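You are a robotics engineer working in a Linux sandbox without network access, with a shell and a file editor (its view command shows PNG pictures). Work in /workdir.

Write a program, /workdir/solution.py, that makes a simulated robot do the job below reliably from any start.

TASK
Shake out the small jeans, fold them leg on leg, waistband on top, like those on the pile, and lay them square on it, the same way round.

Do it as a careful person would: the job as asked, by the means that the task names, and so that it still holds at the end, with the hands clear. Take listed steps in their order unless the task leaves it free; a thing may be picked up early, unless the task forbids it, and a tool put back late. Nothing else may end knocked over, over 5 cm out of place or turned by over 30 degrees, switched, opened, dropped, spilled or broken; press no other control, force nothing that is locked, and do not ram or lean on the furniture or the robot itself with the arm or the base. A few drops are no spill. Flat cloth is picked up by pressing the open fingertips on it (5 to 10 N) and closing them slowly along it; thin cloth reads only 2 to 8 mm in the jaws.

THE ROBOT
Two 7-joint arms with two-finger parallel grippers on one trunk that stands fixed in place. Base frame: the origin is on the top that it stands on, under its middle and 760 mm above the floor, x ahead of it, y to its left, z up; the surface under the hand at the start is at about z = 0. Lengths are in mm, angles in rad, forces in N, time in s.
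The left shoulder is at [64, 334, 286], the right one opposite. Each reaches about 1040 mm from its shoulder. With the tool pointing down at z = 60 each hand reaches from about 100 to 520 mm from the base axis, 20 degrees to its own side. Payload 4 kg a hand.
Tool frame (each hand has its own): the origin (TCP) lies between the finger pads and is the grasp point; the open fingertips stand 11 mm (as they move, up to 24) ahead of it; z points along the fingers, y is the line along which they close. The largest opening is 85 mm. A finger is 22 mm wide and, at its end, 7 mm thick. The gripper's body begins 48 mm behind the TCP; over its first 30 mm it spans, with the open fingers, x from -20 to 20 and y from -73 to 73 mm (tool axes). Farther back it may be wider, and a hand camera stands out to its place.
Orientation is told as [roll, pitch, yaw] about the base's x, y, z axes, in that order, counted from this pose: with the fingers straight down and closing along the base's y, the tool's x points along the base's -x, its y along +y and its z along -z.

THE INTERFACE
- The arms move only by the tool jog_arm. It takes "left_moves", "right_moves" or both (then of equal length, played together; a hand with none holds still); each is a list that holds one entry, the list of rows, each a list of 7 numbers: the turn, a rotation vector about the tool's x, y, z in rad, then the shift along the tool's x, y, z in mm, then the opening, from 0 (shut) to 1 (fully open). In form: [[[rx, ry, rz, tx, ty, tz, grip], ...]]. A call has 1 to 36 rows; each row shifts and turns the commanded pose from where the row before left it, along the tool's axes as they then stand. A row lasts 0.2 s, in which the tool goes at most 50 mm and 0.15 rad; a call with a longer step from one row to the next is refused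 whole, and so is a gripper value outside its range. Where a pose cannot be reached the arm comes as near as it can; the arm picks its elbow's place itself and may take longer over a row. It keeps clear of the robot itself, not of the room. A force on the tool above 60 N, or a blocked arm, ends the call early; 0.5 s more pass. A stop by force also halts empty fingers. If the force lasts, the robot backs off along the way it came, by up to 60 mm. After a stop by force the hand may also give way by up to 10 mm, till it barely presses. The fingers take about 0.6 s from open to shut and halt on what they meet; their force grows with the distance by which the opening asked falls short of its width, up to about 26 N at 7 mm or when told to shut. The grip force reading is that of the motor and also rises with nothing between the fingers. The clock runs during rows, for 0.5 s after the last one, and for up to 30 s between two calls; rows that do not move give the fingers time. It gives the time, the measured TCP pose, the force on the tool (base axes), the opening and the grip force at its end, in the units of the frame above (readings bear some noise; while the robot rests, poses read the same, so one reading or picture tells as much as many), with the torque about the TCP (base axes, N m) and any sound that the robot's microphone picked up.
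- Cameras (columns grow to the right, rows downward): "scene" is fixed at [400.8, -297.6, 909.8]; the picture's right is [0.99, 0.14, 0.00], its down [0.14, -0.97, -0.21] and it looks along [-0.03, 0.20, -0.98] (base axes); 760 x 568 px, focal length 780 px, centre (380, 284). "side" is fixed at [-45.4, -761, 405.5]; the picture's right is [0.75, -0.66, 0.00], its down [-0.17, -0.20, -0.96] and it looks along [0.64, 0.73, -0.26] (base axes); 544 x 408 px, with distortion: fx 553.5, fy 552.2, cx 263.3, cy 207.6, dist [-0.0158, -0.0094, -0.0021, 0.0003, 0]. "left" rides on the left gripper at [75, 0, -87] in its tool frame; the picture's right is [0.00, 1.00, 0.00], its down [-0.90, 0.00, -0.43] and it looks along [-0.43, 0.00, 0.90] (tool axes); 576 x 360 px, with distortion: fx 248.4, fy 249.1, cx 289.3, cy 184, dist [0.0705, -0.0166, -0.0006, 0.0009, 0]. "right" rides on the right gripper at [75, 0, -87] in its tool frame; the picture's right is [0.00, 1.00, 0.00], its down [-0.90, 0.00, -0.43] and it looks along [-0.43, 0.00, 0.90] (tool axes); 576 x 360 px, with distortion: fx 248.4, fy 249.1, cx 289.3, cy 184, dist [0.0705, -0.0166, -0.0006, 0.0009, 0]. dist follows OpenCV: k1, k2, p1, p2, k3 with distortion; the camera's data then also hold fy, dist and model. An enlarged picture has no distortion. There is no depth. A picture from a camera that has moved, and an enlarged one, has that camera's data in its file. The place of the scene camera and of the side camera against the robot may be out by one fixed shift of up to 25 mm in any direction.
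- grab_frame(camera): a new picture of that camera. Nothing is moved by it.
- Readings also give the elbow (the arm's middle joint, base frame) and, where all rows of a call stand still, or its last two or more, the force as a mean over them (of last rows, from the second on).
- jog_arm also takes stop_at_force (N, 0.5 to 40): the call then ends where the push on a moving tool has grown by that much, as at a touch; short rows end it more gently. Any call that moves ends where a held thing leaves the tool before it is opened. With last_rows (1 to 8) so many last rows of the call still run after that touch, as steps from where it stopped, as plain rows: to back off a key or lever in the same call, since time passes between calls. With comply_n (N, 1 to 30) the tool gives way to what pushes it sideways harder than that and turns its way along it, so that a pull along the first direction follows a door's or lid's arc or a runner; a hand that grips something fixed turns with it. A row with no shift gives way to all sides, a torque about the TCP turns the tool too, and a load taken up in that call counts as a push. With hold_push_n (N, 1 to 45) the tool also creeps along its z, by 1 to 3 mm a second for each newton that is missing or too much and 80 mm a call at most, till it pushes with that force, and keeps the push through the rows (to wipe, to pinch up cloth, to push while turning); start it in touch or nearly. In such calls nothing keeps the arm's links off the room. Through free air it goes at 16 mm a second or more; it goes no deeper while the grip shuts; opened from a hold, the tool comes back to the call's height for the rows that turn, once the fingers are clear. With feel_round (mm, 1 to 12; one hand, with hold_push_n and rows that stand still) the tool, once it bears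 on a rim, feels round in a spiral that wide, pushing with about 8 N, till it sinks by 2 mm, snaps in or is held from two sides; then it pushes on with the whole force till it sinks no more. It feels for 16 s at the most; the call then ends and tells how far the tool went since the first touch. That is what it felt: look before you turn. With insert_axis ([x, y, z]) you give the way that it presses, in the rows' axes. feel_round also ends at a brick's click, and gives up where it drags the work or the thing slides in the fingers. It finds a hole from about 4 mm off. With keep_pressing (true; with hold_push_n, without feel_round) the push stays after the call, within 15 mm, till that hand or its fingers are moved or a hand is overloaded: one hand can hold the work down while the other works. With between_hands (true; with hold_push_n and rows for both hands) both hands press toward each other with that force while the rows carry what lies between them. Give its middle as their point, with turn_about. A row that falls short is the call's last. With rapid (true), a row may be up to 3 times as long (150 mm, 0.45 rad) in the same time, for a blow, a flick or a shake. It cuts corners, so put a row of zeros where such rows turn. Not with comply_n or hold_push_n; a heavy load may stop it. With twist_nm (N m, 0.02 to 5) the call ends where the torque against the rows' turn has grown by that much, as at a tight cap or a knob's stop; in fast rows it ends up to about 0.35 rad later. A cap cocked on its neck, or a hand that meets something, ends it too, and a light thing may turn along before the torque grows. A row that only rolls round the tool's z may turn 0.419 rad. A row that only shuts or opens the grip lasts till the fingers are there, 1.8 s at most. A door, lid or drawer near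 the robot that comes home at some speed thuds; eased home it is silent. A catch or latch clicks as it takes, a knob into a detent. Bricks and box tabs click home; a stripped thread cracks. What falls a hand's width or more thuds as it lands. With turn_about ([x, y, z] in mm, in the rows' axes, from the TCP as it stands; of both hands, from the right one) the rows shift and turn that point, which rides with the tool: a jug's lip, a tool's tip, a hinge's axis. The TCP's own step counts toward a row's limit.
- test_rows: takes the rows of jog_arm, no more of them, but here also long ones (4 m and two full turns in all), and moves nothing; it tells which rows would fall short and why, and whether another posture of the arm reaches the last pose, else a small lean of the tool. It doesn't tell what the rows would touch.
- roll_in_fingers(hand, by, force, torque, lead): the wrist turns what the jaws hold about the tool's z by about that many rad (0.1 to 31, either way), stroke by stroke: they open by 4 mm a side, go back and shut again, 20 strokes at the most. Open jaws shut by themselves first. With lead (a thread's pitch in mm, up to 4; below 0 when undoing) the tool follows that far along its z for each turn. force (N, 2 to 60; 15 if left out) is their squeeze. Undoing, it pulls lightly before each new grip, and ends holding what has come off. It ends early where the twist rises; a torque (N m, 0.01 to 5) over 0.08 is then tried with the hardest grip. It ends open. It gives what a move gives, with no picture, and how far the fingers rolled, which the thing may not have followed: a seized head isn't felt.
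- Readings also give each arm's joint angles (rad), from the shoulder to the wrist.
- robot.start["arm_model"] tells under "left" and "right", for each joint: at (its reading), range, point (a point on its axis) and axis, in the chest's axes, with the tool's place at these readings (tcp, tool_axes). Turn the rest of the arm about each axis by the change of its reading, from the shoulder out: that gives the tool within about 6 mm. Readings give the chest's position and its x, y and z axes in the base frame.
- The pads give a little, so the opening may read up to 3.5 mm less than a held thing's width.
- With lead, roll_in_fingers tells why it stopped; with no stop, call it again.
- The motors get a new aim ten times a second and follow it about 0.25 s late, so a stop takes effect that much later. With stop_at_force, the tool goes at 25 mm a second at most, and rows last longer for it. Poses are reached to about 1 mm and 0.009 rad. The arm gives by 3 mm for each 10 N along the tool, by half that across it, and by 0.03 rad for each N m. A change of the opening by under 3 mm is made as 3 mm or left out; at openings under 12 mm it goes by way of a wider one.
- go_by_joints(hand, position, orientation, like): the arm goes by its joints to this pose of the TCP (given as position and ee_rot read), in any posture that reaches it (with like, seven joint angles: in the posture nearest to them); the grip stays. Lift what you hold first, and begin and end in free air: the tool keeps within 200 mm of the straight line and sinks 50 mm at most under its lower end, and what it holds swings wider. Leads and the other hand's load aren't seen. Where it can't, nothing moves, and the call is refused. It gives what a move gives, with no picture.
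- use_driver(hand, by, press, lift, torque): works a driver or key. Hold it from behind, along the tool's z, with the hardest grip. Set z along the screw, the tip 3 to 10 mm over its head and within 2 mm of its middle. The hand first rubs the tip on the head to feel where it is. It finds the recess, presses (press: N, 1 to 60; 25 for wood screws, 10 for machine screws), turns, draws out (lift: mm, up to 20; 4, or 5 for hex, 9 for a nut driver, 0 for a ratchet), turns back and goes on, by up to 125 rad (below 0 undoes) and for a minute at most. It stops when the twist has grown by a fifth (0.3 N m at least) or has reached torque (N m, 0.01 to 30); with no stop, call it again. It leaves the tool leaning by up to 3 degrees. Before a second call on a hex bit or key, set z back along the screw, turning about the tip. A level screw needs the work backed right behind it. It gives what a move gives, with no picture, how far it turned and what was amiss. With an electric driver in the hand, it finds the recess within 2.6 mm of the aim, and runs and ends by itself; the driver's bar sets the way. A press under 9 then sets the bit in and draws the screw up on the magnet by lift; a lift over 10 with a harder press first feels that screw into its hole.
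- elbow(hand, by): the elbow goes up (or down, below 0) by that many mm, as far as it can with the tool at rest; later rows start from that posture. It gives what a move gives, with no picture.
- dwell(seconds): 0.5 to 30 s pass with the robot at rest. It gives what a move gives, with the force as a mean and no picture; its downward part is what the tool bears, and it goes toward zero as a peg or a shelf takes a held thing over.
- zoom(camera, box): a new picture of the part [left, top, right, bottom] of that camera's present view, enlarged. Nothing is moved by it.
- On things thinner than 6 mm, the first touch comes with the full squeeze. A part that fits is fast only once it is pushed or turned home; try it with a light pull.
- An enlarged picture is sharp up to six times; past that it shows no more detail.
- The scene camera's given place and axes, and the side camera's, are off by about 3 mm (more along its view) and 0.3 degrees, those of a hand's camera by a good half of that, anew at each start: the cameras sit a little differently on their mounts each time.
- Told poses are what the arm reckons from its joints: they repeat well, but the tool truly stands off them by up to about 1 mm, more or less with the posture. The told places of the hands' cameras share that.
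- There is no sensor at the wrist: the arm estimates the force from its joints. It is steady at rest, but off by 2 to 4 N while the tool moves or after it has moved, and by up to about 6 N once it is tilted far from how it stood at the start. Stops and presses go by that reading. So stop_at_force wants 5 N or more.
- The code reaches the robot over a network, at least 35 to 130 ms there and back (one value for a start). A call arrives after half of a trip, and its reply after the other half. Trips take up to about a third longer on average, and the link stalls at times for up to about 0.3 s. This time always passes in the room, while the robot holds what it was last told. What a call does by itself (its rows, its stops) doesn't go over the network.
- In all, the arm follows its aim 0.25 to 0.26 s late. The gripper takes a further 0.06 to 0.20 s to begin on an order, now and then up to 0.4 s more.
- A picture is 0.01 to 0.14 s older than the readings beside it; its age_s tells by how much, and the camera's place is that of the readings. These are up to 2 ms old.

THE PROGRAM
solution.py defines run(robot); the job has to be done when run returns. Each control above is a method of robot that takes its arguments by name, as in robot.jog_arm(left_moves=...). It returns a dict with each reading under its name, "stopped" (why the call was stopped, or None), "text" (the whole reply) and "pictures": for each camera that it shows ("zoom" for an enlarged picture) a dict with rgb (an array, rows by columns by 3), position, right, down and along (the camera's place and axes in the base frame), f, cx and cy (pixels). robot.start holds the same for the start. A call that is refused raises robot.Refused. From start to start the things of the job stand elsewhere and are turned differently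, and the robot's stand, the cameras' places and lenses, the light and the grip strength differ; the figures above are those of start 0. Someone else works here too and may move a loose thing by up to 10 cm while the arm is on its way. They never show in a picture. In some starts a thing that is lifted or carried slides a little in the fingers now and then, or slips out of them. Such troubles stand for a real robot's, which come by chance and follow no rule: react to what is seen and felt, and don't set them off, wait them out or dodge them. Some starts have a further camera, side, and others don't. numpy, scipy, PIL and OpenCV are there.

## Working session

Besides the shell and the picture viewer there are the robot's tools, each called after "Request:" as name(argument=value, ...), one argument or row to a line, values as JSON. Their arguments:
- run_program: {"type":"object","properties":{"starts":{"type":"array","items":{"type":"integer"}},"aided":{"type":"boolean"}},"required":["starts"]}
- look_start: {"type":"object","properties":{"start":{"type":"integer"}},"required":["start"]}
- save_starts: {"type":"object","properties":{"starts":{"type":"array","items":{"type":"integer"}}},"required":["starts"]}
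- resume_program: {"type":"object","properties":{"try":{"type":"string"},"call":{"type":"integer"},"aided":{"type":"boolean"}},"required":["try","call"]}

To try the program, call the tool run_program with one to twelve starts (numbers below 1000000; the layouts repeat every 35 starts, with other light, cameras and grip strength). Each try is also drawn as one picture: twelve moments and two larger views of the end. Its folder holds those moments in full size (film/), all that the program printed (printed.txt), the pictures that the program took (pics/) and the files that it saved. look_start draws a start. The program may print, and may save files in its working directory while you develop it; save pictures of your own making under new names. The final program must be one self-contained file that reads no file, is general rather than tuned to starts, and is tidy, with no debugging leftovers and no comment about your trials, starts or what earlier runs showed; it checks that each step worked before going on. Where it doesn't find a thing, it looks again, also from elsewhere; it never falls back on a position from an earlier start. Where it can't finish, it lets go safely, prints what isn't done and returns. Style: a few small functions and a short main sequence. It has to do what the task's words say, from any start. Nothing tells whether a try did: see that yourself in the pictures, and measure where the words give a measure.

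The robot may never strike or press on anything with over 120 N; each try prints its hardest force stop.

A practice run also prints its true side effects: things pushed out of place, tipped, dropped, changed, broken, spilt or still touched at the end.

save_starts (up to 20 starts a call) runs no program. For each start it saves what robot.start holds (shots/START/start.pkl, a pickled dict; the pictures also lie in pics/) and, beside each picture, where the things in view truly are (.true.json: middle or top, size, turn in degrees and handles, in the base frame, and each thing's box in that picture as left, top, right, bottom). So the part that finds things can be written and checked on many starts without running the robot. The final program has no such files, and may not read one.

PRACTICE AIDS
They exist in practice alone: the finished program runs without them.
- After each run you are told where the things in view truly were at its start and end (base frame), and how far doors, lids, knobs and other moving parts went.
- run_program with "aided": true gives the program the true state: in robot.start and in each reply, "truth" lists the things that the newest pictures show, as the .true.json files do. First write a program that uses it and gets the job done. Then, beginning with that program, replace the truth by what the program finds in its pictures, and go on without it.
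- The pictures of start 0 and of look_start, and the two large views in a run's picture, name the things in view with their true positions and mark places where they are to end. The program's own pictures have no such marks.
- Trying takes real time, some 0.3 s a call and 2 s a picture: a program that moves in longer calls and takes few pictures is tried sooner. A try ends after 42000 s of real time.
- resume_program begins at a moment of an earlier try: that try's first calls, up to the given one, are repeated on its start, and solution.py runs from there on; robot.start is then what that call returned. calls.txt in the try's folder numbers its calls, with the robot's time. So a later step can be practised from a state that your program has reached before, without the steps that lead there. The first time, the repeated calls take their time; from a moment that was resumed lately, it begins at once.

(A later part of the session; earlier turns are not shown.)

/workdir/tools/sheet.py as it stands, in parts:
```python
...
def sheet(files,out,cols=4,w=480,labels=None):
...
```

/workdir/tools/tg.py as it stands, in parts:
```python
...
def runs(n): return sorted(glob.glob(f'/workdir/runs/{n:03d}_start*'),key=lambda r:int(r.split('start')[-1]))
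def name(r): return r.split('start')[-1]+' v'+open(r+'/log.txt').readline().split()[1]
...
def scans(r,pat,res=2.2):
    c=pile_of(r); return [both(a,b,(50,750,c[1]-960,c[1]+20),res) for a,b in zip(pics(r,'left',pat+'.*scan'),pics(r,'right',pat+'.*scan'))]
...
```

```bash
cd /workdir; cat src/a_arms.py; cat src/d_dev.py src/e_vary.py; cat tools/build.sh
```

```text
"""Shakes out a pair of jeans, folds them leg on leg and stacks them on the pile."""
import re
from collections import namedtuple
from contextlib import suppress
from functools import partial

import cv2
import numpy as np
from scipy.optimize import minimize
from scipy.spatial.transform import Rotation

HANDS = ('left', 'right')
SIDE = {'left': 1, 'right': -1}
SHOULDER = {h: np.array([60., 330 * SIDE[h], 286]) for h in HANDS}
UPPER_ARM, FOREARM, TOOL = 421., 314., 330.
ELBOW_ROOM = {'left': 185, 'right': 70}  # how far an elbow may swing out behind its shoulder
POSTS = np.array([[0, 0, 45, 2000], [60, 330, 52, 330], [60, -330, 52, 330]])  # x, y, radius, height
RADII = np.array([25, 38, 38, 48, 30, 50, 48, 45, 45, 50, 50])  # balls along an arm, from the fingers on
DOWN = np.diag([-1., 1, -1])
UP = np.array([0, 0, 1.])
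X, Y = np.eye(2)
UPRIGHT = np.zeros(2)
FULL = 85.
LEANS = np.array([(x, y) for x in np.arange(-10, 11) for y in np.arange(-10, 11) if np.hypot(x, y) < 10.5]) * .2

# A pose of a hand. at: the point between the fingertips; yaw: heading of its camera side; lean: level
# vector toward which the fingers are tipped, by its length in rad; gap: opening. None is "as before".
Pose = namedtuple('Pose', 'at yaw lean gap', defaults=(None,) * 4)


class Trouble(Exception):
    """A step did not work."""


def check(condition, trouble):
    if not condition:
        raise Trouble(trouble)


# ---------------------------------------------------------------- geometry

def unit(angle):
    return np.stack([np.cos(angle), np.sin(angle)], -1)


def heading(v):
    return np.arctan2(v[..., 1], v[..., 0])


def wrap(angle):
    return (angle + np.pi) % (2 * np.pi) - np.pi


def norm(v):
    return np.linalg.norm(v, axis=-1, keepdims=True) + 1e-9


def distance(a, b):
    return np.linalg.norm(a - b, axis=-1)


def toward(a, b):
    return (b - a) / norm(b - a)


def dot(a, b):
    return (a * b).sum(-1, keepdims=True)


def left_of(v):
    return np.stack([-v[..., 1], v[..., 0]], -1)


def raised(xy, z=0.):
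    xy = np.asarray(xy, float)
    return np.concatenate([xy, np.broadcast_to(z, xy[..., :1].shape)], -1)


def tool_axes(yaw, lean):
    """The tool's x and z axes."""
    tilt = norm(lean)
    way, ahead = raised(lean / tilt), raised(unit(yaw))
    x = ahead + dot(ahead, way) * ((np.cos(tilt) - 1) * way + np.sin(tilt) * UP)
    return x, np.sin(tilt) * way - np.cos(tilt) * UP


def rotation(yaw, lean):
    x, z = tool_axes(yaw, lean)
    return Rotation.from_matrix(np.stack([x, np.cross(z, x), z], -1))


def outward(hand, at):
    return heading(at[..., :2] - SHOULDER[hand][:2])


# ---------------------------------------------------------------- arm model

def tip_reach(gap):
    """How far the fingertips stand ahead of the TCP."""
    return 11 + 57 * (np.sqrt(1 - (gap / 114 - .1045) ** 2) - .7675)


def tcp(pose):
    return pose.at - tip_reach(pose.gap) * tool_axes(pose.yaw, pose.lean)[1]


def posture(hand, at, yaw, lean):
    """Balls that stand for the arm, and the summed squares of how far (mm) it is past its limits."""
    x, z = tool_axes(yaw, lean)
    y = np.cross(z, x)
    wrist = at - TOOL * z
    far = norm(wrist - SHOULDER[hand])
    way = (wrist - SHOULDER[hand]) / far
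    side = np.cross(UP, way)
    off_axis = norm(side) * far
    side = side / norm(side)
    along = np.clip((far ** 2 + UPPER_ARM ** 2 - FOREARM ** 2) / (2 * far), -UPPER_ARM, UPPER_ARM)
    elbow = SHOULDER[hand] + along * way + np.sqrt(UPPER_ARM ** 2 - along ** 2) * np.cross(way, side)
    fore = (wrist - elbow) / norm(wrist - elbow)
    hinge = np.cross(fore, z)
    bend = np.arctan2(norm(hinge), dot(fore, z))
    roll = np.arctan2(norm(np.cross(side, hinge)), dot(side, hinge))
    spin = np.arctan2(norm(np.cross(y, hinge)), -dot(y, hinge))
    balls = np.stack([at - 30 * z, at - 85 * z + 35 * y, at - 85 * z - 35 * y, at - 170 * z, at - 108 * z + 75 * x,
                      at - 230 * z + 20 * x, wrist, wrist - 105 * fore, wrist - 210 * fore, elbow,
                      (elbow + SHOULDER[hand]) / 2], -2)
    aside = distance(balls[..., :8, None, :2], POSTS[:, :2])
    above = np.maximum(balls[..., :8, None, 2] - POSTS[:, 3], 0)
    into_posts = RADII[:8, None] + POSTS[:, 2] + 28 - np.hypot(aside, above)
    behind = dot(elbow - SHOULDER[hand], np.cross(UP, side))
    excess = np.concatenate([
        far - 700, 275 - far, 130 - off_axis, -wrist[..., :1], behind - ELBOW_ROOM[hand], 300 * (bend - 1.85),
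        300 * (.4 - bend), 300 * (roll - 2.1), 300 * (spin - 2.5), RADII[1:] + 8 - balls[..., 1:, 2],
        into_posts.max(-1)], -1)
    return balls, (np.maximum(excess, 0) ** 2).sum(-1)


def crowding(one, other):
    """The same measure for two arms that come too near each other."""
    gaps = distance(one[..., :, None, :], other[..., None, :, :]) - RADII[:, None] - RADII
    return (np.maximum(25 - gaps, 0) ** 2).sum((-1, -2))


def cheapest_chain(costs, first):
    """One of LEANS for each row of costs, so that costs and changes of lean are least in all."""
    change = 1500 * ((LEANS[:, None] - LEANS) ** 2).sum(-1)
    totals = [1500 * ((LEANS - first) ** 2).sum(-1) + costs[0]]
    for cost in costs[1:]:
        totals.append((totals[-1] + change).min(1) + cost)
    chain = [totals[-1].argmin()]
    for total in totals[-2::-1]:
        chain.append((total + change[chain[-1]]).argmin())
    return LEANS[chain[::-1]]


def settle_leans(at, yaw, wish, first, exact):
    """Leans along both hands' paths: smooth, near those wished, reachable and clear of each other."""
    probes = np.concatenate([np.zeros((1, 4)), 1e-5 * np.eye(4)]).reshape(5, 2, 1, 2)
    weight = np.full(wish.shape, 120.)
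    weight[exact, -1] = 2e4

    def strain(lean):
        arms = [posture(h, at[i], yaw[i], lean[..., i, :, :]) for i, h in enumerate(HANDS)]
        return arms[0][1] + arms[1][1] + crowding(arms[0][0], arms[1][0])

    def cost(flat):
        lean = flat.reshape(wish.shape)
        bad = strain(lean + probes)
        steps = np.diff(lean, axis=1, prepend=first[:, None])
        slope = (bad[1:] - bad[0]).reshape(2, 2, -1).transpose(0, 2, 1) / 1e-5
        slope += 2 * weight * (lean - wish) - 2 * 1500 * np.diff(steps, axis=1, append=0)
        return bad[0].sum() + (weight * (lean - wish) ** 2).sum() + 1500 * (steps ** 2).sum(), slope.ravel()

    def refined(guess):
        fit = minimize(cost, guess.ravel(), jac=True, method='L-BFGS-B', options={'maxiter': 70, 'ftol': 1e-5})
        lean = fit.x.reshape(wish.shape)
        lean[exact, -1] = wish[exact, -1]
        return lean, np.sqrt(strain(lean).max())

    best = refined(wish + (first - wish[:, 0])[:, None] * np.linspace(1, 0, wish.shape[1] + 1)[1:, None])
    if best[1] < 12:
        return best
    guess = best[0].copy()
    for i in (0, 1, 0):
        other = posture(HANDS[1 - i], at[1 - i], yaw[1 - i], guess[1 - i])[0]
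        balls, bad = posture(HANDS[i], at[i][:, None], yaw[i][:, None] + 0 * LEANS[:, 0], LEANS)
        off = (weight[i][:, None] * (LEANS - wish[i][:, None]) ** 2).sum(-1)
        guess[i] = cheapest_chain(bad + crowding(balls, other[:, None]) + off, first[i])
    return min(best, refined(guess), key=lambda found: found[1])


def pinch_poses(spots, wishes, slope):
    """Easiest poses on the table. spots: hand -> (place, line of closing), a line that rises by slope."""
    tilt, side = (grid.reshape(-1, 1) for grid in np.meshgrid(np.radians(np.arange(-48., 61, 3)), (1, -1)))
    poses, balls, cost = {}, [], 0
    for hand, (xy, across) in spots.items():
        ahead = side * left_of(across)
        twist, lean = wrap(heading(ahead) - outward(hand, xy)), tilt * ahead + slope * across
        yaw = outward(hand, xy) + twist
        arm, bad = posture(hand, np.array([[raised(xy, 5)], [raised(xy, 105)]]), yaw, lean)
        cost = np.add.outer(cost, bad.sum(0) + 60 * distance(lean, wishes.get(hand, UPRIGHT)) ** 2 + 20 * twist ** 2)
        poses[hand] = [Pose(xy, *pair) for pair in zip(yaw, lean)]
        balls.append(arm[0])
    if len(spots) == 2:
        cost = cost + 2 * crowding(balls[0][:, None], balls[1])
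    return {hand: poses[hand][n] for hand, n in zip(spots, np.unravel_index(cost.argmin(), cost.shape))}


def eased(hand, pose, other=np.inf):
    """The pose with the least change of lean that brings it within easy reach and clear of the other arm's balls."""
    leans = pose.lean + LEANS / 2
    balls, cost = posture(hand, pose.at, np.full(len(leans), pose.yaw), leans)
    cost += 400 * distance(leans, pose.lean) ** 2 + crowding(balls, other + 0 * balls[0])
    return pose._replace(lean=leans[cost.argmin()])


def look_pose(hand, xy, z=450):
    """A pose whose camera looks down on xy."""
    return eased(hand, Pose(raised(xy - 56 * X, z), 0., .18 * X, FULL))


# ---------------------------------------------------------------- motion

class Arms:
    """Moves the hands and keeps the latest readings."""

    def __init__(self, robot):
        self.robot, self.now = robot, robot.start
        self.gap = {h: FULL for h in HANDS}

    def turn(self, hand):
        return Rotation.from_matrix(Rotation.from_euler('xyz', self.now[hand + '_ee_rot']).as_matrix() @ DOWN)

    def pose(self, hand):
        x, _, z = self.turn(hand).as_matrix().T
        at = self.now[hand + '_position'] + tip_reach(self.gap[hand]) * z
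        lean = z[:2] / norm(z[:2]) * np.arccos(np.clip(-z[2], -1, 1))
        yaw = heading(Rotation.from_rotvec(raised(left_of(lean))).apply(x))
        return Pose(at, outward(hand, at) + wrap(yaw - outward(hand, at)), lean, self.gap[hand])

    def shifted(self, hand, by):
        return Pose(self.pose(hand).at + by)

    def holds(self, hand):
        return self.gap[hand] == 0 and self.now[hand + '_grip_width'] > 1

    def picture(self, hand):
        return self.robot.grab_frame(camera=hand)['pictures'][hand]

    def rows(self, hand, path):
        at, turn, rows = self.now[hand + '_position'], self.turn(hand), []
        for pose in path:
            then = rotation(pose.yaw, pose.lean)
            rows.append([*(turn.inv() * then).as_rotvec().tolist(), *turn.inv().apply(tcp(pose) - at).tolist(),
                         float(pose.gap / FULL)])
            at, turn = tcp(pose), then
        return [rows]

    def play(self, paths, **options):
        """Runs paths (hand: list of poses, one a row). Goes on where only a fold has slipped from a grip."""
        holding = [h for h in HANDS if self.holds(h)]
        for _ in range(8):
            self.now = self.robot.jog_arm(**{h + '_moves': self.rows(h, paths[h][:36]) for h in paths}, **options)
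            stop = self.now['stopped']
            slip = re.search(r'row (\d+).*left the tool', stop or '')
            done = max(int(slip[1]) - 2, 0) if slip else 36
            self.gap.update({h: paths[h][:max(done, 1)][-1].gap for h in paths})
            check(slip or not stop, stop)
            check(all(self.holds(h) or self.gap[h] for h in holding), 'the jeans slipped from a hand')
            if not slip and 'hold_push_n' not in options:
                short = max(distance(self.pose(h).at, paths[h][:36][-1].at) for h in paths)
                check(short < 35, 'a hand did not get to its place')
            paths = {h: path[done:] for h, path in paths.items()}
            if not any(paths.values()):
                return
        raise Trouble('the jeans keep slipping')

    def rest(self, rows, hands=HANDS, **options):
        self.play({h: [self.pose(h)] * rows for h in hands}, **options)

    def plan(self, exact, keys):
        """Close-set poses of both hands through their key poses, as rows of seven numbers."""
        lines = [[np.hstack(self.pose(h))] for h in HANDS]
        for n in range(max(map(len, keys.values()))):
            for hand, line in zip(HANDS, lines):
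                key = (keys.get(hand, [])[n:] or [Pose()])[0]
                line.append(np.hstack([old if new is None else new for old, new in zip(np.split(line[-1], [3, 4, 6]), key)]))
        lines = np.array(lines)
        steps = np.diff(lines, axis=1)
        counts = np.ceil(np.maximum(norm(steps[..., :3]) / 60, norm(steps[..., 3:6]) / .25).max(0)[:, 0]).astype(int)
        fine = np.concatenate([lines[:, n, None] + steps[:, n, None] * np.arange(1, c + 1)[:, None] / c
                               for n, c in enumerate(counts)], 1)
        exact = np.array([exact or h not in keys for h in HANDS])
        fine[..., 4:6], self.strain = settle_leans(fine[..., :3], fine[..., 3], fine[..., 4:6], lines[:, 0, 4:6], exact)
        check(self.strain < 50, 'there is no clear way for the arms')
        return np.concatenate([lines[:, :1], fine], 1)

    def move(self, speed=220, exact=False, **keys):
        """Moves the hands through their key poses at up to speed mm/s; exact keeps the last lean as given."""
        fine = self.plan(exact, keys)
        steps = np.diff(fine, axis=1)
        turns = np.array([(r[:-1].inv() * r[1:]).magnitude() for r in (rotation(f[:, 3], f[:, 4:6]) for f in fine)])
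        shifts = norm(steps[..., :3])[..., 0] + 24 * turns
        rows = np.max([shifts / (speed / 5), turns / max(.13, speed / 1750), np.abs(steps[..., 6]) / 25], (0, 1))
        clock = np.r_[0, np.cumsum(rows + 1e-6)]
        ticks = np.linspace(0, clock[-1], int(np.ceil(clock[-1])) + 1)[1:]
        paths = {}
        for hand, line in zip(HANDS, fine):
            if hand in keys or np.abs(line - line[0]).max() > .06:
                table = np.stack([np.interp(ticks, clock, column) for column in line.T], 1)
                paths[hand] = [Pose(r[:3], r[3], r[4:6], r[6]) for r in table]
        self.play(paths, rapid=True)

    def raise_elbow(self, hand):
        """Brings an elbow that has drifted sideways back to the top, where the arm model has it."""
        top, elbow = posture(hand, *self.pose(hand)[:3])[0][9], self.now[hand + '_elbow']
        if distance(top, elbow) > 80:
            with suppress(self.robot.Refused):
                self.now = self.robot.elbow(hand=hand, by=float(max(top[2] - elbow[2], 0) + 20))

    def swing(self, hand, pose):
        """Goes to a pose by the joints, into the posture that the arm model expects."""
        pose = pose._replace(gap=self.gap[hand])
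        way = outward(hand, posture(hand, *pose[:3])[0][6])
        euler = Rotation.from_matrix(rotation(pose.yaw, pose.lean).as_matrix() @ DOWN).as_euler('xyz')
        like = SIDE[hand] * np.array([-way, 0, 0, 0, 0, 0, way - pose.yaw]) + [0, 0, 0, 1.6, 0, 1.2, 0]
        self.now = self.robot.go_by_joints(hand=hand, position=tcp(pose).tolist(), orientation=euler.tolist(),
                                           like=like.tolist())

    def look(self, z=450, **spots):
        """Pictures taken from above the given spots."""
        for hand, xy in spots.items():
            pose = look_pose(hand, xy, z)
            try:
                if distance(self.pose(hand).at, pose.at) > 10:
                    self.swing(hand, pose)
            except self.robot.Refused:
                self.move(400, True, **{h: [look_pose(h, spots[h], z)] for h in spots})
        return [self.picture(h) for h in spots]



# ---------------------------------------------------------------- development shim
import sys, os, time, traceback
LOG = None
def log(*a):
    s = ' '.join(str(np.round(x, 1).tolist() if isinstance(x, (np.ndarray, float)) else x) for x in a).replace(', ', ',')
    if LOG: LOG(s)
    else: open('log.txt', 'a').write(s + '\n')
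_print = print
def print(*a):
    _print(*a); log('>>>', *a)
def variant(name):
    for i in range(1000):
        try: os.mkdir(f'/workdir/var/{name}_{i}'); return i
        except FileExistsError: pass
class TimeUp(BaseException): pass
SKIP = {'play', '<listcomp>', '<dictcomp>', '<genexpr>', '<lambda>', 'call', 'run', 'real_run', 'fold_and_stack', 'wrapped', 'picture', 'look', 'edges', '<module>', 'extra', 'take'}
def where():
    f, names = sys._getframe(1), []
    while f:
        if f.f_globals is globals() and f.f_code.co_name not in SKIP: names.append(f.f_code.co_name)
        f = f.f_back
    return '.'.join(names[::-1])
class Spy:
    def __init__(s, robot):
        s.r = robot; s.start = robot.start; s.Refused = robot.Refused; s.n = 0; s.t0 = time.time(); s.arms = None
    def __getattr__(s, name):
        def call(tag=None, **kw):
            try: r = getattr(s.r, name)(**kw)
            except s.Refused as e: log('REFUSED', name, where(), str(e)[:200]); raise
            s.n += 1
            if name in ('grab_frame', 'zoom'):
                log(f"#{s.n} pic {kw['camera'] if name != 'zoom' else 'zoom'} {tag or where()}")
                for t in r.get('truth') or []:
                    if 'blue' in t['name'] and t != getattr(s, 'last', None):
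                        s.last = t; log('    T', str({k: v for k, v in t.items() if k not in ('name', 'box')}).replace('.0,', ',').replace('.0]', ']'))
                return r
            a = s.arms; old, a.now = a.now, r
            log(f"#{s.n} [{r['time_s']:.1f}/{time.time()-s.t0:.0f}] {where()} s{getattr(a,'strain',0):.0f}", *[f"{h[0]}:{np.round(a.pose(h).at).astype(int).tolist()} w{r[h+'_grip_width']} F{np.round(r[h+'_wrist_force']).astype(int).tolist()} L{np.round(np.degrees(a.pose(h).lean)).astype(int).tolist()} Y{np.degrees(a.pose(h).yaw):.0f} E{np.round(r[h+'_elbow']).astype(int).tolist()} q{np.round(r[h+'_joint angles'],1).tolist()}" for h in HANDS], (r['stopped'] or '')[:90], *[f'!!{k}:{v}' for k, v in r.items() if 'reach' in k or 'sound' in k or 'hear' in k])
            a.now, a.strain = old, 0
            return r
        return call
def extra(arms, tag, *cams):
    for c in cams:
        if c in arms.robot.start['pictures']: arms.robot.grab_frame(tag=tag, camera=c)
def watch(name, before=(), after=(), show=False):
    f = globals()[name]
    def wrapped(*a, **k):
        if before: extra(a[0], 'pre ' + where() + '.' + name, *before)
        out = f(*a, **k)
        if show: log('   =', name, re.sub(r'array|np.float64|\s+', '', re.sub(r'(\.\d\d)\d+', r'\1', repr(out))))
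        if after: extra(a[0], 'post ' + where() + '.' + name, *after)
        return out
    globals()[name] = wrapped
for n in 'pile_in loose_end find_tail find_waist find_hems find_fold find_strip left_behind rumpled'.split(): watch(n, show=True)
watch('stroke_out', before=('scene', 'side'))
watch('put_down', before=('scene', 'side'))
watch('inspect', before=('scene', 'side', 'right'))
_init = Arms.__init__
def init(self, robot): _init(self, robot); robot.arms = self
Arms.__init__ = init
_attempt = fold_and_stack
def cap(arms, more=3200):
    if time.time() - arms.robot.t0 > REAL_CAP + more: raise TimeUp
def fold_and_stack(arms, pile):
    cap(arms, 0)
    return _attempt(arms, pile)
_inspect = inspect
def inspect(arms, pile):
    try: _inspect(arms, pile)
    except Trouble as t: print('INSPECT', t)
    slide(arms, pile, 60, 30, SLIDE_PUSH)
    for c in (NEAR_LEFT, FAR_RIGHT): overhang(corner_view(arms, pile, c), pile, c)
_loosen = loosen
def loosen(arms, pile):
    cap(arms, 5400)
    _loosen(arms, pile)
real_run = run
def run(robot):
    v = variant(BATCH) % 12; log('variant', v, vary(v))
    try: real_run(Spy(robot))
    except TimeUp: print('time up')
    except Exception: print(traceback.format_exc()[-900:])

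BATCH, REAL_CAP = 'b15', 3900
def vary(v):
    d = dict(DROP=(0, 28)[v % 2], LEVEL=(1, 0)[v % 2], SLIDE_PUSH=(3, 7)[v // 2 % 2])
    globals().update(d); return d
#!/bin/bash
cd /workdir/src
if [ "$1" = final ]; then cat a_arms.py b_vision.py c_task.py > ../solution.py; else cat a_arms.py b_vision.py c_task.py d_dev.py e_vary.py > ../solution.py; fi
wc -l ../solution.py
```

```bash
cd /workdir; cat src/b_vision.py
```

```text
# ---------------------------------------------------------------- vision

CELL, CORNER, SHAPE = 2., np.array([-100., -1100.]), (600, 1000)  # the map of the table
PLACES = np.moveaxis(np.indices(SHAPE), 0, -1) * CELL + CORNER
FINGERS = np.array([(0, 300), (140, 262), (170, 212), (207, 212), (203, 342), (373, 342), (369, 212),
                    (407, 212), (436, 262), (576, 300), (576, 360), (0, 360)])  # in a hand camera's picture
PILE_TOP = 54.

# along points from the end with the waistband to the other; half holds half the length and half the width.
Pile = namedtuple('Pile', 'centre along half')


def lens(picture):
    matrix = [[picture['f'], 0, picture['cx']], [0, picture.get('fy', picture['f']), picture['cy']], [0, 0, 1]]
    return np.array(matrix, float), np.array(picture.get('dist', np.zeros(5)), float)


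def on_level(picture, pixels, z):
    """Where the rays through pixels meet the height z."""
    flat = cv2.undistortPoints(np.reshape(pixels, (-1, 1, 2)).astype(float), *lens(picture))[:, 0]
    rays = flat @ np.array([picture['right'], picture['down']]) + picture['along']
    eye = np.array(picture['position'])
    return eye[:2] + rays[:, :2] * (eye[2] - z) / np.maximum(-rays[:, 2:], .05)


def sample(picture, image, places, z):
    """The values of an image at a grid of places at height z."""
    axes = np.array([picture['right'], picture['down'], picture['along']])
    local = (raised(places.reshape(-1, 2), z) - picture['position']) @ axes.T
    pixels = cv2.projectPoints(local, np.zeros(3), np.zeros(3), *lens(picture))[0]
    return cv2.remap(image, pixels.reshape(places.shape).astype(np.float32), None, cv2.INTER_LINEAR)


def grid(centre, way, along, across):
    return centre + along[:, None, None] * way + across[:, None] * left_of(way)


def blueness(picture):
    rgb = cv2.GaussianBlur(picture['rgb'].astype(np.float32), (0, 0), .8)
    return (rgb[..., 2] - rgb[..., 0]) / (rgb.sum(-1) + 15)


def denim(picture):
    """Mask of the denim in a hand camera's picture."""
    blue = cv2.fillPoly(blueness(picture), [FINGERS], -1)
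    smooth = cv2.blur(blue, (3, 3))
    core = (smooth > max(np.percentile(smooth, 99) - .085, .015)).astype(np.uint8)
    core = cv2.morphologyEx(core, cv2.MORPH_OPEN, np.ones((5, 5), np.uint8))
    core = cv2.morphologyEx(core, cv2.MORPH_CLOSE, np.ones((5, 5), np.uint8))
    return core | (cv2.dilate(core, np.ones((5, 5), np.uint8)) & (blue > -.08))


def paint(chart, outline, value):
    cv2.fillPoly(chart, [np.round((outline - CORNER)[:, ::-1] / CELL).astype(np.int32)], value)


def patches(pictures, z, pile=None, radius=1000):
    """The patches of denim at height z within radius of a camera, but for the pile: arrays of points, largest first."""
    whole = np.zeros(SHAPE, np.uint8)
    for picture in pictures:
        chart, eye = np.zeros_like(whole), np.array(picture['position'])
        mask = cv2.resize(denim(picture), None, fx=2, fy=2, interpolation=cv2.INTER_NEAREST)
        for outline in cv2.findContours(mask, cv2.RETR_EXTERNAL, cv2.CHAIN_APPROX_NONE)[0]:
            paint(chart, on_level(picture, outline / 2 - .25, z), 1)
        if pile:
            foot = grid(pile.centre, pile.along, *np.outer(pile.half + 17, (-1, 1))).reshape(-1, 2)
            top = eye[:2] + (foot - eye[:2]) * (eye[2] - z) / (eye[2] - PILE_TOP)
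            paint(chart, cv2.convexHull(np.r_[foot, top].astype(np.float32))[:, 0], 0)
        whole |= chart & (distance(PLACES, eye[:2]) < radius)
    count, labels, stats, _ = cv2.connectedComponentsWithStats(whole, connectivity=4)
    return sorted((PLACES[labels == n] for n in range(1, count) if stats[n, 4] * CELL ** 2 > 3000), key=len, reverse=True)


def jeans_in(pictures, pile, z=6, radius=1000):
    found = patches(pictures, z, pile, radius)
    check(found, 'the jeans are not in sight')
    return found[0]


def boxed(points):
    """The least rectangle round a patch, as a Pile, and how much of it the patch fills."""
    centre, size, angle = cv2.minAreaRect(points.astype(np.float32))
    along = unit(np.radians(angle + 90 * (size[1] > size[0])))
    box = Pile(np.array(centre), along * np.sign(along[0] + 1e-9), np.sort(size)[::-1] / 2)
    return box, len(points) * CELL ** 2 / (np.prod(size) + 1)


def pile_in(picture):
    """The patch that looks most like a pile of folded jeans, or None."""
    boxes = [boxed(points) for points in patches([picture], PILE_TOP - 14)]
    boxes = [(box, fill) for box, fill in boxes if fill > .85 and 105 < box.half[0] < 165 and 80 < box.half[1] < 130]
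    return max(boxes, key=lambda found: found[1])[0] if boxes else None


def stitching(picture, pile, end):
    """How clearly the seam of a waistband shows across one end (+1 or -1) of the pile."""
    places = grid(pile.centre, end * pile.along, pile.half[0] - np.arange(14., 66), np.arange(-10., 70))
    light = np.log(sample(picture, picture['rgb'][..., 2].astype(np.float32), places, PILE_TOP - 8) + 5).mean(1)
    return (light[:-12] + light[12:] - 2 * light[6:-6]).max()


def loose_end(points):
    """The point of a patch that sticks out most, and the way from there into the patch."""
    rim = cv2.convexHull(points.astype(np.float32))[:, 0].astype(float)
    tip = rim[np.maximum(260 - distance(rim[:, None], points[::7]), 0).sum(1).argmin()]
    return tip, toward(tip, points[distance(points, tip) < 90].mean(0))


def leg_end(points, way):
    """Middle of the end of a band of cloth that runs along way, and its direction there."""
    for _ in range(3):
        depth = (points @ way).max() - points @ way
        check(depth.max() > 60, 'no leg lies in sight')
        near = points[(depth > 35) & (depth < 75)].mean(0)
        behind = points[(depth > 125) & (depth < 165) & (distance(points, near) < 170)]
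        if len(behind):
            way = toward(behind.mean(0), near)
    along, across = (points - near) @ way, (points - near) @ left_of(way)
    check((np.abs(across) < 15).any(), 'no leg lies in sight')
    end = along[np.abs(across) < 15].max()
    band = across[(np.abs(along - end + 30) < 8) & (np.abs(across) < 130)]
    return near + end * way + (band.max() + band.min()) / 2 * left_of(way), way


def waist_edge(points, way):
    """The waistband that ends a patch toward way: its outward normal, its near and its far corner."""
    def length(normal):
        along = points @ normal
        return (along > along.max() - 22).sum() * (1 + normal @ way)

    points = points[points @ way > (points @ way).max() - 160]
    normal = max(unit(heading(way) + np.radians(np.arange(-50, 51, 2))), key=length)
    across = left_of(normal) * np.sign(left_of(normal)[0])
    near, far = [points[np.argmax(points @ (1.3 * normal + side * across))] for side in (-1, 1)]
    return normal, near, far


def spans(points, origin, way, stations):
    """The offsets of a patch's right and left edge from a line, at stations along it."""
    along, across = (points - origin) @ way, (points - origin) @ left_of(way)
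    bands = [across[np.abs(along - station) < 5] for station in stations]
    check(all(map(len, bands)), 'the jeans do not lie stretched out')
    return np.array([(band.min(), band.max()) for band in bands])


def left_behind(picture, end, way):
    """Whether denim still lies on the table from end on along way, as far as the picture shows that stretch."""
    places = grid(end, way, np.arange(20., 111, 10), np.arange(-50., 51, 10))
    mask = denim(picture)
    return sample(picture, mask, places, 4).sum() > .6 * sample(picture, np.ones_like(mask), places, 4).sum()


def rumpled(picture, pile):
    """The depth of the shadows that run across the top of the jeans on the pile."""
    places = grid(pile.centre, pile.along, np.arange(-110., 115), np.arange(-55., 35))
    blue = cv2.GaussianBlur(picture['rgb'][..., 2].astype(np.float32), (0, 0), .7)
    light = np.log(sample(picture, blue, places, PILE_TOP + 48) + 5)
    return np.percentile(cv2.morphologyEx(light, cv2.MORPH_BLACKHAT, np.ones((31, 1), np.uint8))[25:-25], 98)
```

```bash
cd /workdir; grep -n "def shake_and_lay" -A32 tools/old/c13.py; grep -n "def open_waist" -A26 tools/old/c13.py; grep -n "^SHAKE\|^LAY_LENGTH" tools/old/c13.py tools/old/c14.py; cat /tmp/s13.py; cat tools/tg.py; ls runs | tr '\n' ' '
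```

```text
240:def shake_and_lay(arms, pile, half, start=None, longer=0):
241-    """Lifts the jeans with the hands side by side, shakes them and lays them along the lane, away from the pile."""
242-    def along_lane(hand, y, z, lean):
243-        yaw = np.pi * np.round(arms.pose(hand).yaw / np.pi)
244-        return Pose(np.array([lane(pile) + half * SIDE[hand], y, z]), yaw, lean * Y * (hand == 'right'))
245-
246-    check(all(map(arms.holds, HANDS)), 'the jeans slipped from a hand')
247-    beside, top = pile.centre[1] - 70, 745 + longer
248-    start = start or beside
249-    end = max(start - LAY_LENGTH - longer, LEFT_REACH - longer / 2)
250-    arms.move(350, **{h: [arms.shifted(h, 100 * UP * (arms.pose(h).at[2] < 200)), along_lane(h, beside, top, 1.1),
251-                          along_lane(h, start, top, 1.1)] for h in HANDS})
252-    shake(arms)
253-    last = np.array([end + 60, top + 47 - start + end, .1])
254-    bend = np.array([start - 175, top - 140, .6])
255-    for path in ([(start - 60, top - 75, .9), bend, (bend + last) / 2], [last, (end, 12, 0)]):
256-        arms.move(220, **{h: [along_lane(h, *place) for place in path] for h in HANDS})
257-        arms.raise_elbow('right')
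258-
259-
260-def open_waist(arms, pile):
261-    """Trails the jeans from one end, takes the leg that hung lowest as well, and lays them out by these two."""
262-    take(arms, pile, find_loose_end, 60, 0, z=8)
263-    y = min(-420, pile.centre[1] - 560)
264-    spot = np.array([480, y + 300])
265-    for height in (1065, 765):
266-        top = np.array([410, y + 480, height])
267-        way = outward('right', top)
268-        arms.move(400, right=[arms.shifted('right', 160 * UP * (height > 1000)), Pose(top, way, 1.9 * unit(way))],
269-                  left=[Pose(), look_pose('left', np.array([450, 400]))])
270-        arms.rest(3, ['right'])
271-        arms.move(200, right=[Pose(top - (0, 130, 50)), Pose(top - (0, 480, 210), 0., 1.42 * unit(-.7))],
272-                  left=[Pose(), look_pose('left', spot)])
260:def open_waist(arms, pile):
261-    """Trails the jeans from one end, takes the leg that hung lowest as well, and lays them out by these two."""
262-    take(arms, pile, find_loose_end, 60, 0, z=8)
263-    y = min(-420, pile.centre[1] - 560)
264-    spot = np.array([480, y + 300])
265-    for height in (1065, 765):
266-        top = np.array([410, y + 480, height])
267-        way = outward('right', top)
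268-        arms.move(400, right=[arms.shifted('right', 160 * UP * (height > 1000)), Pose(top, way, 1.9 * unit(way))],
269-                  left=[Pose(), look_pose('left', np.array([450, 400]))])
270-        arms.rest(3, ['right'])
271-        arms.move(200, right=[Pose(top - (0, 130, 50)), Pose(top - (0, 480, 210), 0., 1.42 * unit(-.7))],
272-                  left=[Pose(), look_pose('left', spot)])
273-        with suppress(Trouble):
274-            take(arms, pile, partial(find_tail, spot=spot))
275-        if arms.holds('left') or not arms.holds('right'):
276-            break
277-    arms.move(350, right=[Pose((540, y + 190, 770), 0., 1.3 * X)], left=[arms.shifted('left', raised(60 * Y, 170))])
278-    shake_and_lay(arms, pile, 130)
279-    release(arms, HANDS)
280-
281-
282-def lay_by_hems(arms, pile):
283-    """Lays the jeans out with the waistband beside the pile. One hand draws them on where two cannot reach."""
284-    gap, inset, one_sided, longer, stroke = HEM_GRIP
285-    take(arms, pile, find_hems, gap, inset, one_sided=one_sided)
286-    start = max(pile.centre[1] - 70, LEFT_REACH + LAY_LENGTH + longer / 2)
tools/old/c13.py:5:LAY_LENGTH = 730
tools/old/c13.py:7:SHAKE = [(0, -135, 0), (0, 0, 0)] * 8 + [(0, 0, 0)] * 8
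tools/old/c14.py:7:SHAKE = [(0, -30, 100), (0, 0, 0)] * 3 + [(0, -135, 0), (0, 0, 0)] * 7
import sys; sys.path.insert(0,'/workdir/tools')
from tg import *
N=int(sys.argv[1]); want=sys.argv[2:]; ims=[];lab=[]
for r in runs(N):
    if want and r.split('start')[-1] not in want: continue
    for pat in ('find_waist','find_hems',' shake_out'):
        s=scans(r,pat if pat[0]!=' ' else ' shake_out(?=.scan)')
        ims.append(s[0][30:] if s else np.zeros((288,445,3),np.uint8)); lab.append(name(r)+' '+pat)
sheet(ims[:18],'/workdir/viz/a.png',3,500,lab[:18])
if ims[18:]: sheet(ims[18:],'/workdir/viz/b.png',3,500,lab[18:])
import sys,re,glob; sys.path.insert(0,'/workdir/tools')
from lib import *; from sheet import sheet
def runs(n): return sorted(glob.glob(f'/workdir/runs/{n:03d}_start*'),key=lambda r:int(r.split('start')[-1]))
def name(r): return r.split('start')[-1]+' v'+open(r+'/log.txt').readline().split()[1]
def pics(run,cam,pat):
    allc=[l.strip() for l in open(run+'/log.txt') if re.match(rf'#\d+ pic {cam} ',l)]
    fs=[f for f in sorted(glob.glob(f'{run}/pics/*_{cam}.png')) if not f.endswith(f'000_{cam}.png')]
    return [f for l,f in zip(allc,fs) if re.search(pat,l)]
def pile_of(run):
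    l=[l for l in open(run+'/log.txt') if '= pile_in Pile' in l][1]
    return np.array(eval(re.search(r'centre=\((\[.*?\])',l)[1]))
def both(a,b,box,res=1.6,z=5):
    A,B=load(a),load(b); oa,ob=ortho(A,*box,res,z),ortho(B,*box,res,z)
    m=int((box[3]-(A['position'][1]+B['position'][1])/2)/res); oa[:,m:]=ob[:,m:]
    return bright(oa[...,::-1])
def bright(o):
    o=o.astype(float); b=o[...,0][o[...,0]>o[...,2]+10]
    k=170/np.percentile(b,70) if len(b)>100 else 1
    return np.clip(o*k,0,255).astype(np.uint8).copy()
def scans(r,pat,res=2.2):
    c=pile_of(r); return [both(a,b,(50,750,c[1]-960,c[1]+20),res) for a,b in zip(pics(r,'left',pat+'.*scan'),pics(r,'right',pat+'.*scan'))]
def stage(n,pat,cols=4,w=470,out='viz/a.png'):
    ims=[];lab=[]
    for r in runs(n):
        for k,o in enumerate(scans(r,pat)): ims.append(o); lab.append(name(r)+f' #{k}')
    sheet(ims,'/workdir/'+out,cols,w,lab)
if __name__=='__main__': stage(int(sys.argv[1]),sys.argv[2],int(sys.argv[3]) if len(sys.argv)>3 else 4,int(sys.argv[4]) if len(sys.argv)>4 else 470)
003_start0 004_start3 005_start3 006_start10 006_start15 006_start16 006_start19 006_start22 006_start24 007_start10 007_start13 007_start15 007_start16 007_start19 007_start24 007_start27 007_start28 007_start3 007_start31 007_start33 007_start34 008_start10 008_start13 008_start15 008_start16 008_start19 008_start24 008_start27 008_start28 008_start3 008_start31 008_start33 008_start34 009_start0 009_start10 009_start13 009_start2 009_start20 009_start21 009_start23 009_start25 009_start3 009_start5 009_start7 009_start8 010_start35 010_start36 010_start37 010_start38 010_start40 010_start42 010_start43 010_start47 010_start55 010_start56 010_start58 010_start60 011_start102 011_start70 011_start71 011_start72 011_start73 011_start74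 011_start76 011_start78 011_start82 011_start83 011_start91 011_start95 012_start105 012_start106 012_start108 012_start109 012_start110 012_start112 012_start113 012_start118 012_start125 012_start130 012_start137 012_start139 013_start140 013_start141 013_start142 013_start143 013_start144 013_start148 013_start152 013_start153 013_start155 013_start161 013_start167 013_start172 014_start175 014_start176 014_start177 014_start178 014_start179 014_start180 014_start183 014_start185 014_start187 014_start190 014_start198 014_start200 015_start145 015_start147 015_start149 015_start151 015_start156 015_start158 015_start159 015_start162 015_start165 015_start168 015_start169 015_start174 
```

```bash
cd /workdir; grep -n "def shake_and_lay" -A32 tools/old/c14.py;  grep -n "def shake(" -A22 tools/old/c13.py; cat /tmp/s17.py /tmp/s5.py
```

```text
244:def shake_and_lay(arms, pile, half, top=745, shift=0):
245-    """Lifts the jeans with the hands side by side, shakes them and lays them along the lane, away from the pile.
246-
247-    The hands sink gently at first, so that the lower end trails out and is not tucked under.
248-    """
249-    def along_lane(hand, y, z, lean):
250-        yaw = np.pi * np.round(arms.pose(hand).yaw / np.pi)
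251-        return Pose(np.array([lane(pile) + half * SIDE[hand], y, z]), yaw, lean * Y * (hand == 'right'))
252-
253-    check(all(map(arms.holds, HANDS)), 'the jeans slipped from a hand')
254-    beside, start = pile.centre[1] - 70, min(pile.centre[1] - LAY_START, 432) + shift
255-    end = max(pile.centre[1] - LAY_END, LEFT_REACH)
256-    arms.move(350, **{h: [arms.shifted(h, 100 * UP * (arms.pose(h).at[2] < 200)), along_lane(h, beside, top, 1.1),
257-                          along_lane(h, start, top, 1.1)] for h in HANDS})
258-    shake(arms)
259-    room = min((start - end) / (LAY_END - LAY_START), 1)
260-    first, bend = (np.array([start - room * ahead, top - down, 1.1 - ahead / 450]) for ahead, down in GLIDE)
261-    last = np.array([end + 60, max(bend[1] - 1.25 * (bend[0] - end - 60), 62), .1])
262-    for path in ([first, bend, (bend + last) / 2], [last, (end, 12, 0)]):
263-        arms.move(220, **{h: [along_lane(h, *place) for place in path] for h in HANDS})
264-        arms.raise_elbow('right')
265-
266-
267-def open_waist(arms, pile):
268-    """Trails the jeans from one end, takes the leg that hung lowest as well, and lays them out by these two."""
269-    take(arms, pile, find_loose_end, 60, 0, z=8)
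270-    y = min(-420, pile.centre[1] - 560)
271-    spot = np.array([480, y + 300])
272-    for height in (1065, 765):
273-        top = np.array([410, y + 480, height])
274-        way = outward('right', top)
275-        arms.move(400, right=[arms.shifted('right', 160 * UP * (height > 1000)), Pose(top, way, 1.9 * unit(way))],
276-                  left=[Pose(), look_pose('left', np.array([450, 400]))])
224:def shake(arms):
225-    """Jerks both hands to and fro, then lets the jeans come to rest."""
226-    rest = {h: arms.pose(h) for h in HANDS}
227-    rows = [rest]
228-    for offset in SHAKE:
229-        row = {h: pose._replace(at=pose.at + offset) for h, pose in rest.items()}
230-        for hand, other in (HANDS[::-1], HANDS) * any(offset):
231-            row[hand] = eased(hand, row[hand], posture(other, *row[other][:3])[0])
232-        for hand, last in rows[-1].items():
233-            step = row[hand].lean - last.lean
234-            row[hand] = row[hand]._replace(lean=last.lean + step * min(1, .42 / norm(step)[0]))
235-        rows.append(row)
236-    log('   crowd', max(np.sqrt(crowding(*(posture(h, *row[h][:3])[0] for h in HANDS))) for row in rows))
237-    arms.play({h: [row[h] for row in rows[1:]] for h in HANDS}, rapid=True)
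238-
239-
240-def shake_and_lay(arms, pile, half, start=None, longer=0):
241-    """Lifts the jeans with the hands side by side, shakes them and lays them along the lane, away from the pile."""
242-    def along_lane(hand, y, z, lean):
243-        yaw = np.pi * np.round(arms.pose(hand).yaw / np.pi)
244-        return Pose(np.array([lane(pile) + half * SIDE[hand], y, z]), yaw, lean * Y * (hand == 'right'))
245-
246-    check(all(map(arms.holds, HANDS)), 'the jeans slipped from a hand')
import sys; sys.path.insert(0,'/workdir/tools')
from tg import *
exec(open('/tmp/s5.py').read().split('for r in runs')[0].split('rows=[]')[1])
N=int(sys.argv[1]); rows=[]
for r in runs(N):
    f=pics(r,'left','smooth.corner')
    if not f: continue
    c=pile_of(r); ims=[]
    for cam,pat,k in (('right','hems$',0),('right','held$',0)):
        g=pics(r,cam,pat); ims.append(crop(g[k],c,210) if g else np.zeros((380,380,3),np.uint8))
    g=pics(r,'left','inspect.*corner')
    ims+=[top(x,c,85) for x in f[:3]+[g[1],g[3]]]
    row=np.hstack(ims); cv2.putText(row,name(r),(4,16),0,.7,(0,255,255),2); rows.append(cv2.resize(row,None,fx=.8,fy=.8,interpolation=cv2.INTER_AREA))
cv2.imwrite('/workdir/viz/a.png',np.vstack(rows[:4])); cv2.imwrite('/workdir/viz/b.png',np.vstack(rows[4:]))
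import sys; sys.path.insert(0,'/workdir/tools')
from tg import *
N=int(sys.argv[1]); rows=[]
def top(f,c,z,res=1.,R=(190,160)):
    o=bright(ortho(load(f),c[0]-R[0],c[0]+R[0],c[1]-R[1],c[1]+R[1],res,z)[...,::-1])
    P=lambda x,y:(int((R[1]-y)/res),int((R[0]-x)/res))
    cv2.rectangle(o,P(132,99.5),P(-132,-99.5),(0,255,255),1); return o
def crop(f,c,R=190,z=80):
    p=load(f); A=np.array([p['right'],p['down'],p['along']]); l=A@(np.array([c[0],c[1],z])-p['position'])
    if l[2]<0: return np.zeros((380,380,3),np.uint8)
    u,v,r=p['cx']+p['f']*l[0]/l[2],p['cy']+p['f']*l[1]/l[2],p['f']*R/l[2]
    M=np.array([[190/r,0,190-u*190/r],[0,190/r,190-v*190/r]]); return bright(cv2.warpAffine(cv2.imread(f),M,(380,380),flags=cv2.INTER_CUBIC))
for r in runs(N):
    f=pics(r,'left','inspect')
    if not f: continue
    c=pile_of(r); ims=[top(f[0],c,85),top(f[1],c,85)]
    for cam,pat,k in (('right','hems$',0),('right','pat$',0),('side','pat$',0),('side','pre .*inspect',0)):
        g=pics(r,cam,pat); ims.append(crop(g[k],c) if g else np.zeros((380,380,3),np.uint8))
    row=np.hstack(ims); cv2.putText(row,name(r),(4,16),0,.55,(0,255,255),1); rows.append(row)
cv2.imwrite('/workdir/viz/a.png',np.vstack(rows[:4]))
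if rows[4:]: cv2.imwrite('/workdir/viz/b.png',np.vstack(rows[4:8]))
if rows[8:]: cv2.imwrite('/workdir/viz/c.png',np.vstack(rows[8:]))
```

```bash
cd /workdir; cat > /tmp/s18.py <<'E'
import sys; sys.path.insert(0,'/workdir/tools')
from tg import *
ims=[];lab=[]
for N in (13,15):
  for r in runs(N):
    s=scans(r,'find_waist')
    ims.append(s[0][30:] if s else np.zeros((288,445,3),np.uint8)); lab.append(name(r))
sheet(ims[:12],'/workdir/viz/a.png',3,500,lab[:12]); sheet(ims[12:],'/workdir/viz/b.png',3,500,lab[12:])
E
python3 /tmp/s18.py
```

```text
(no output)
```

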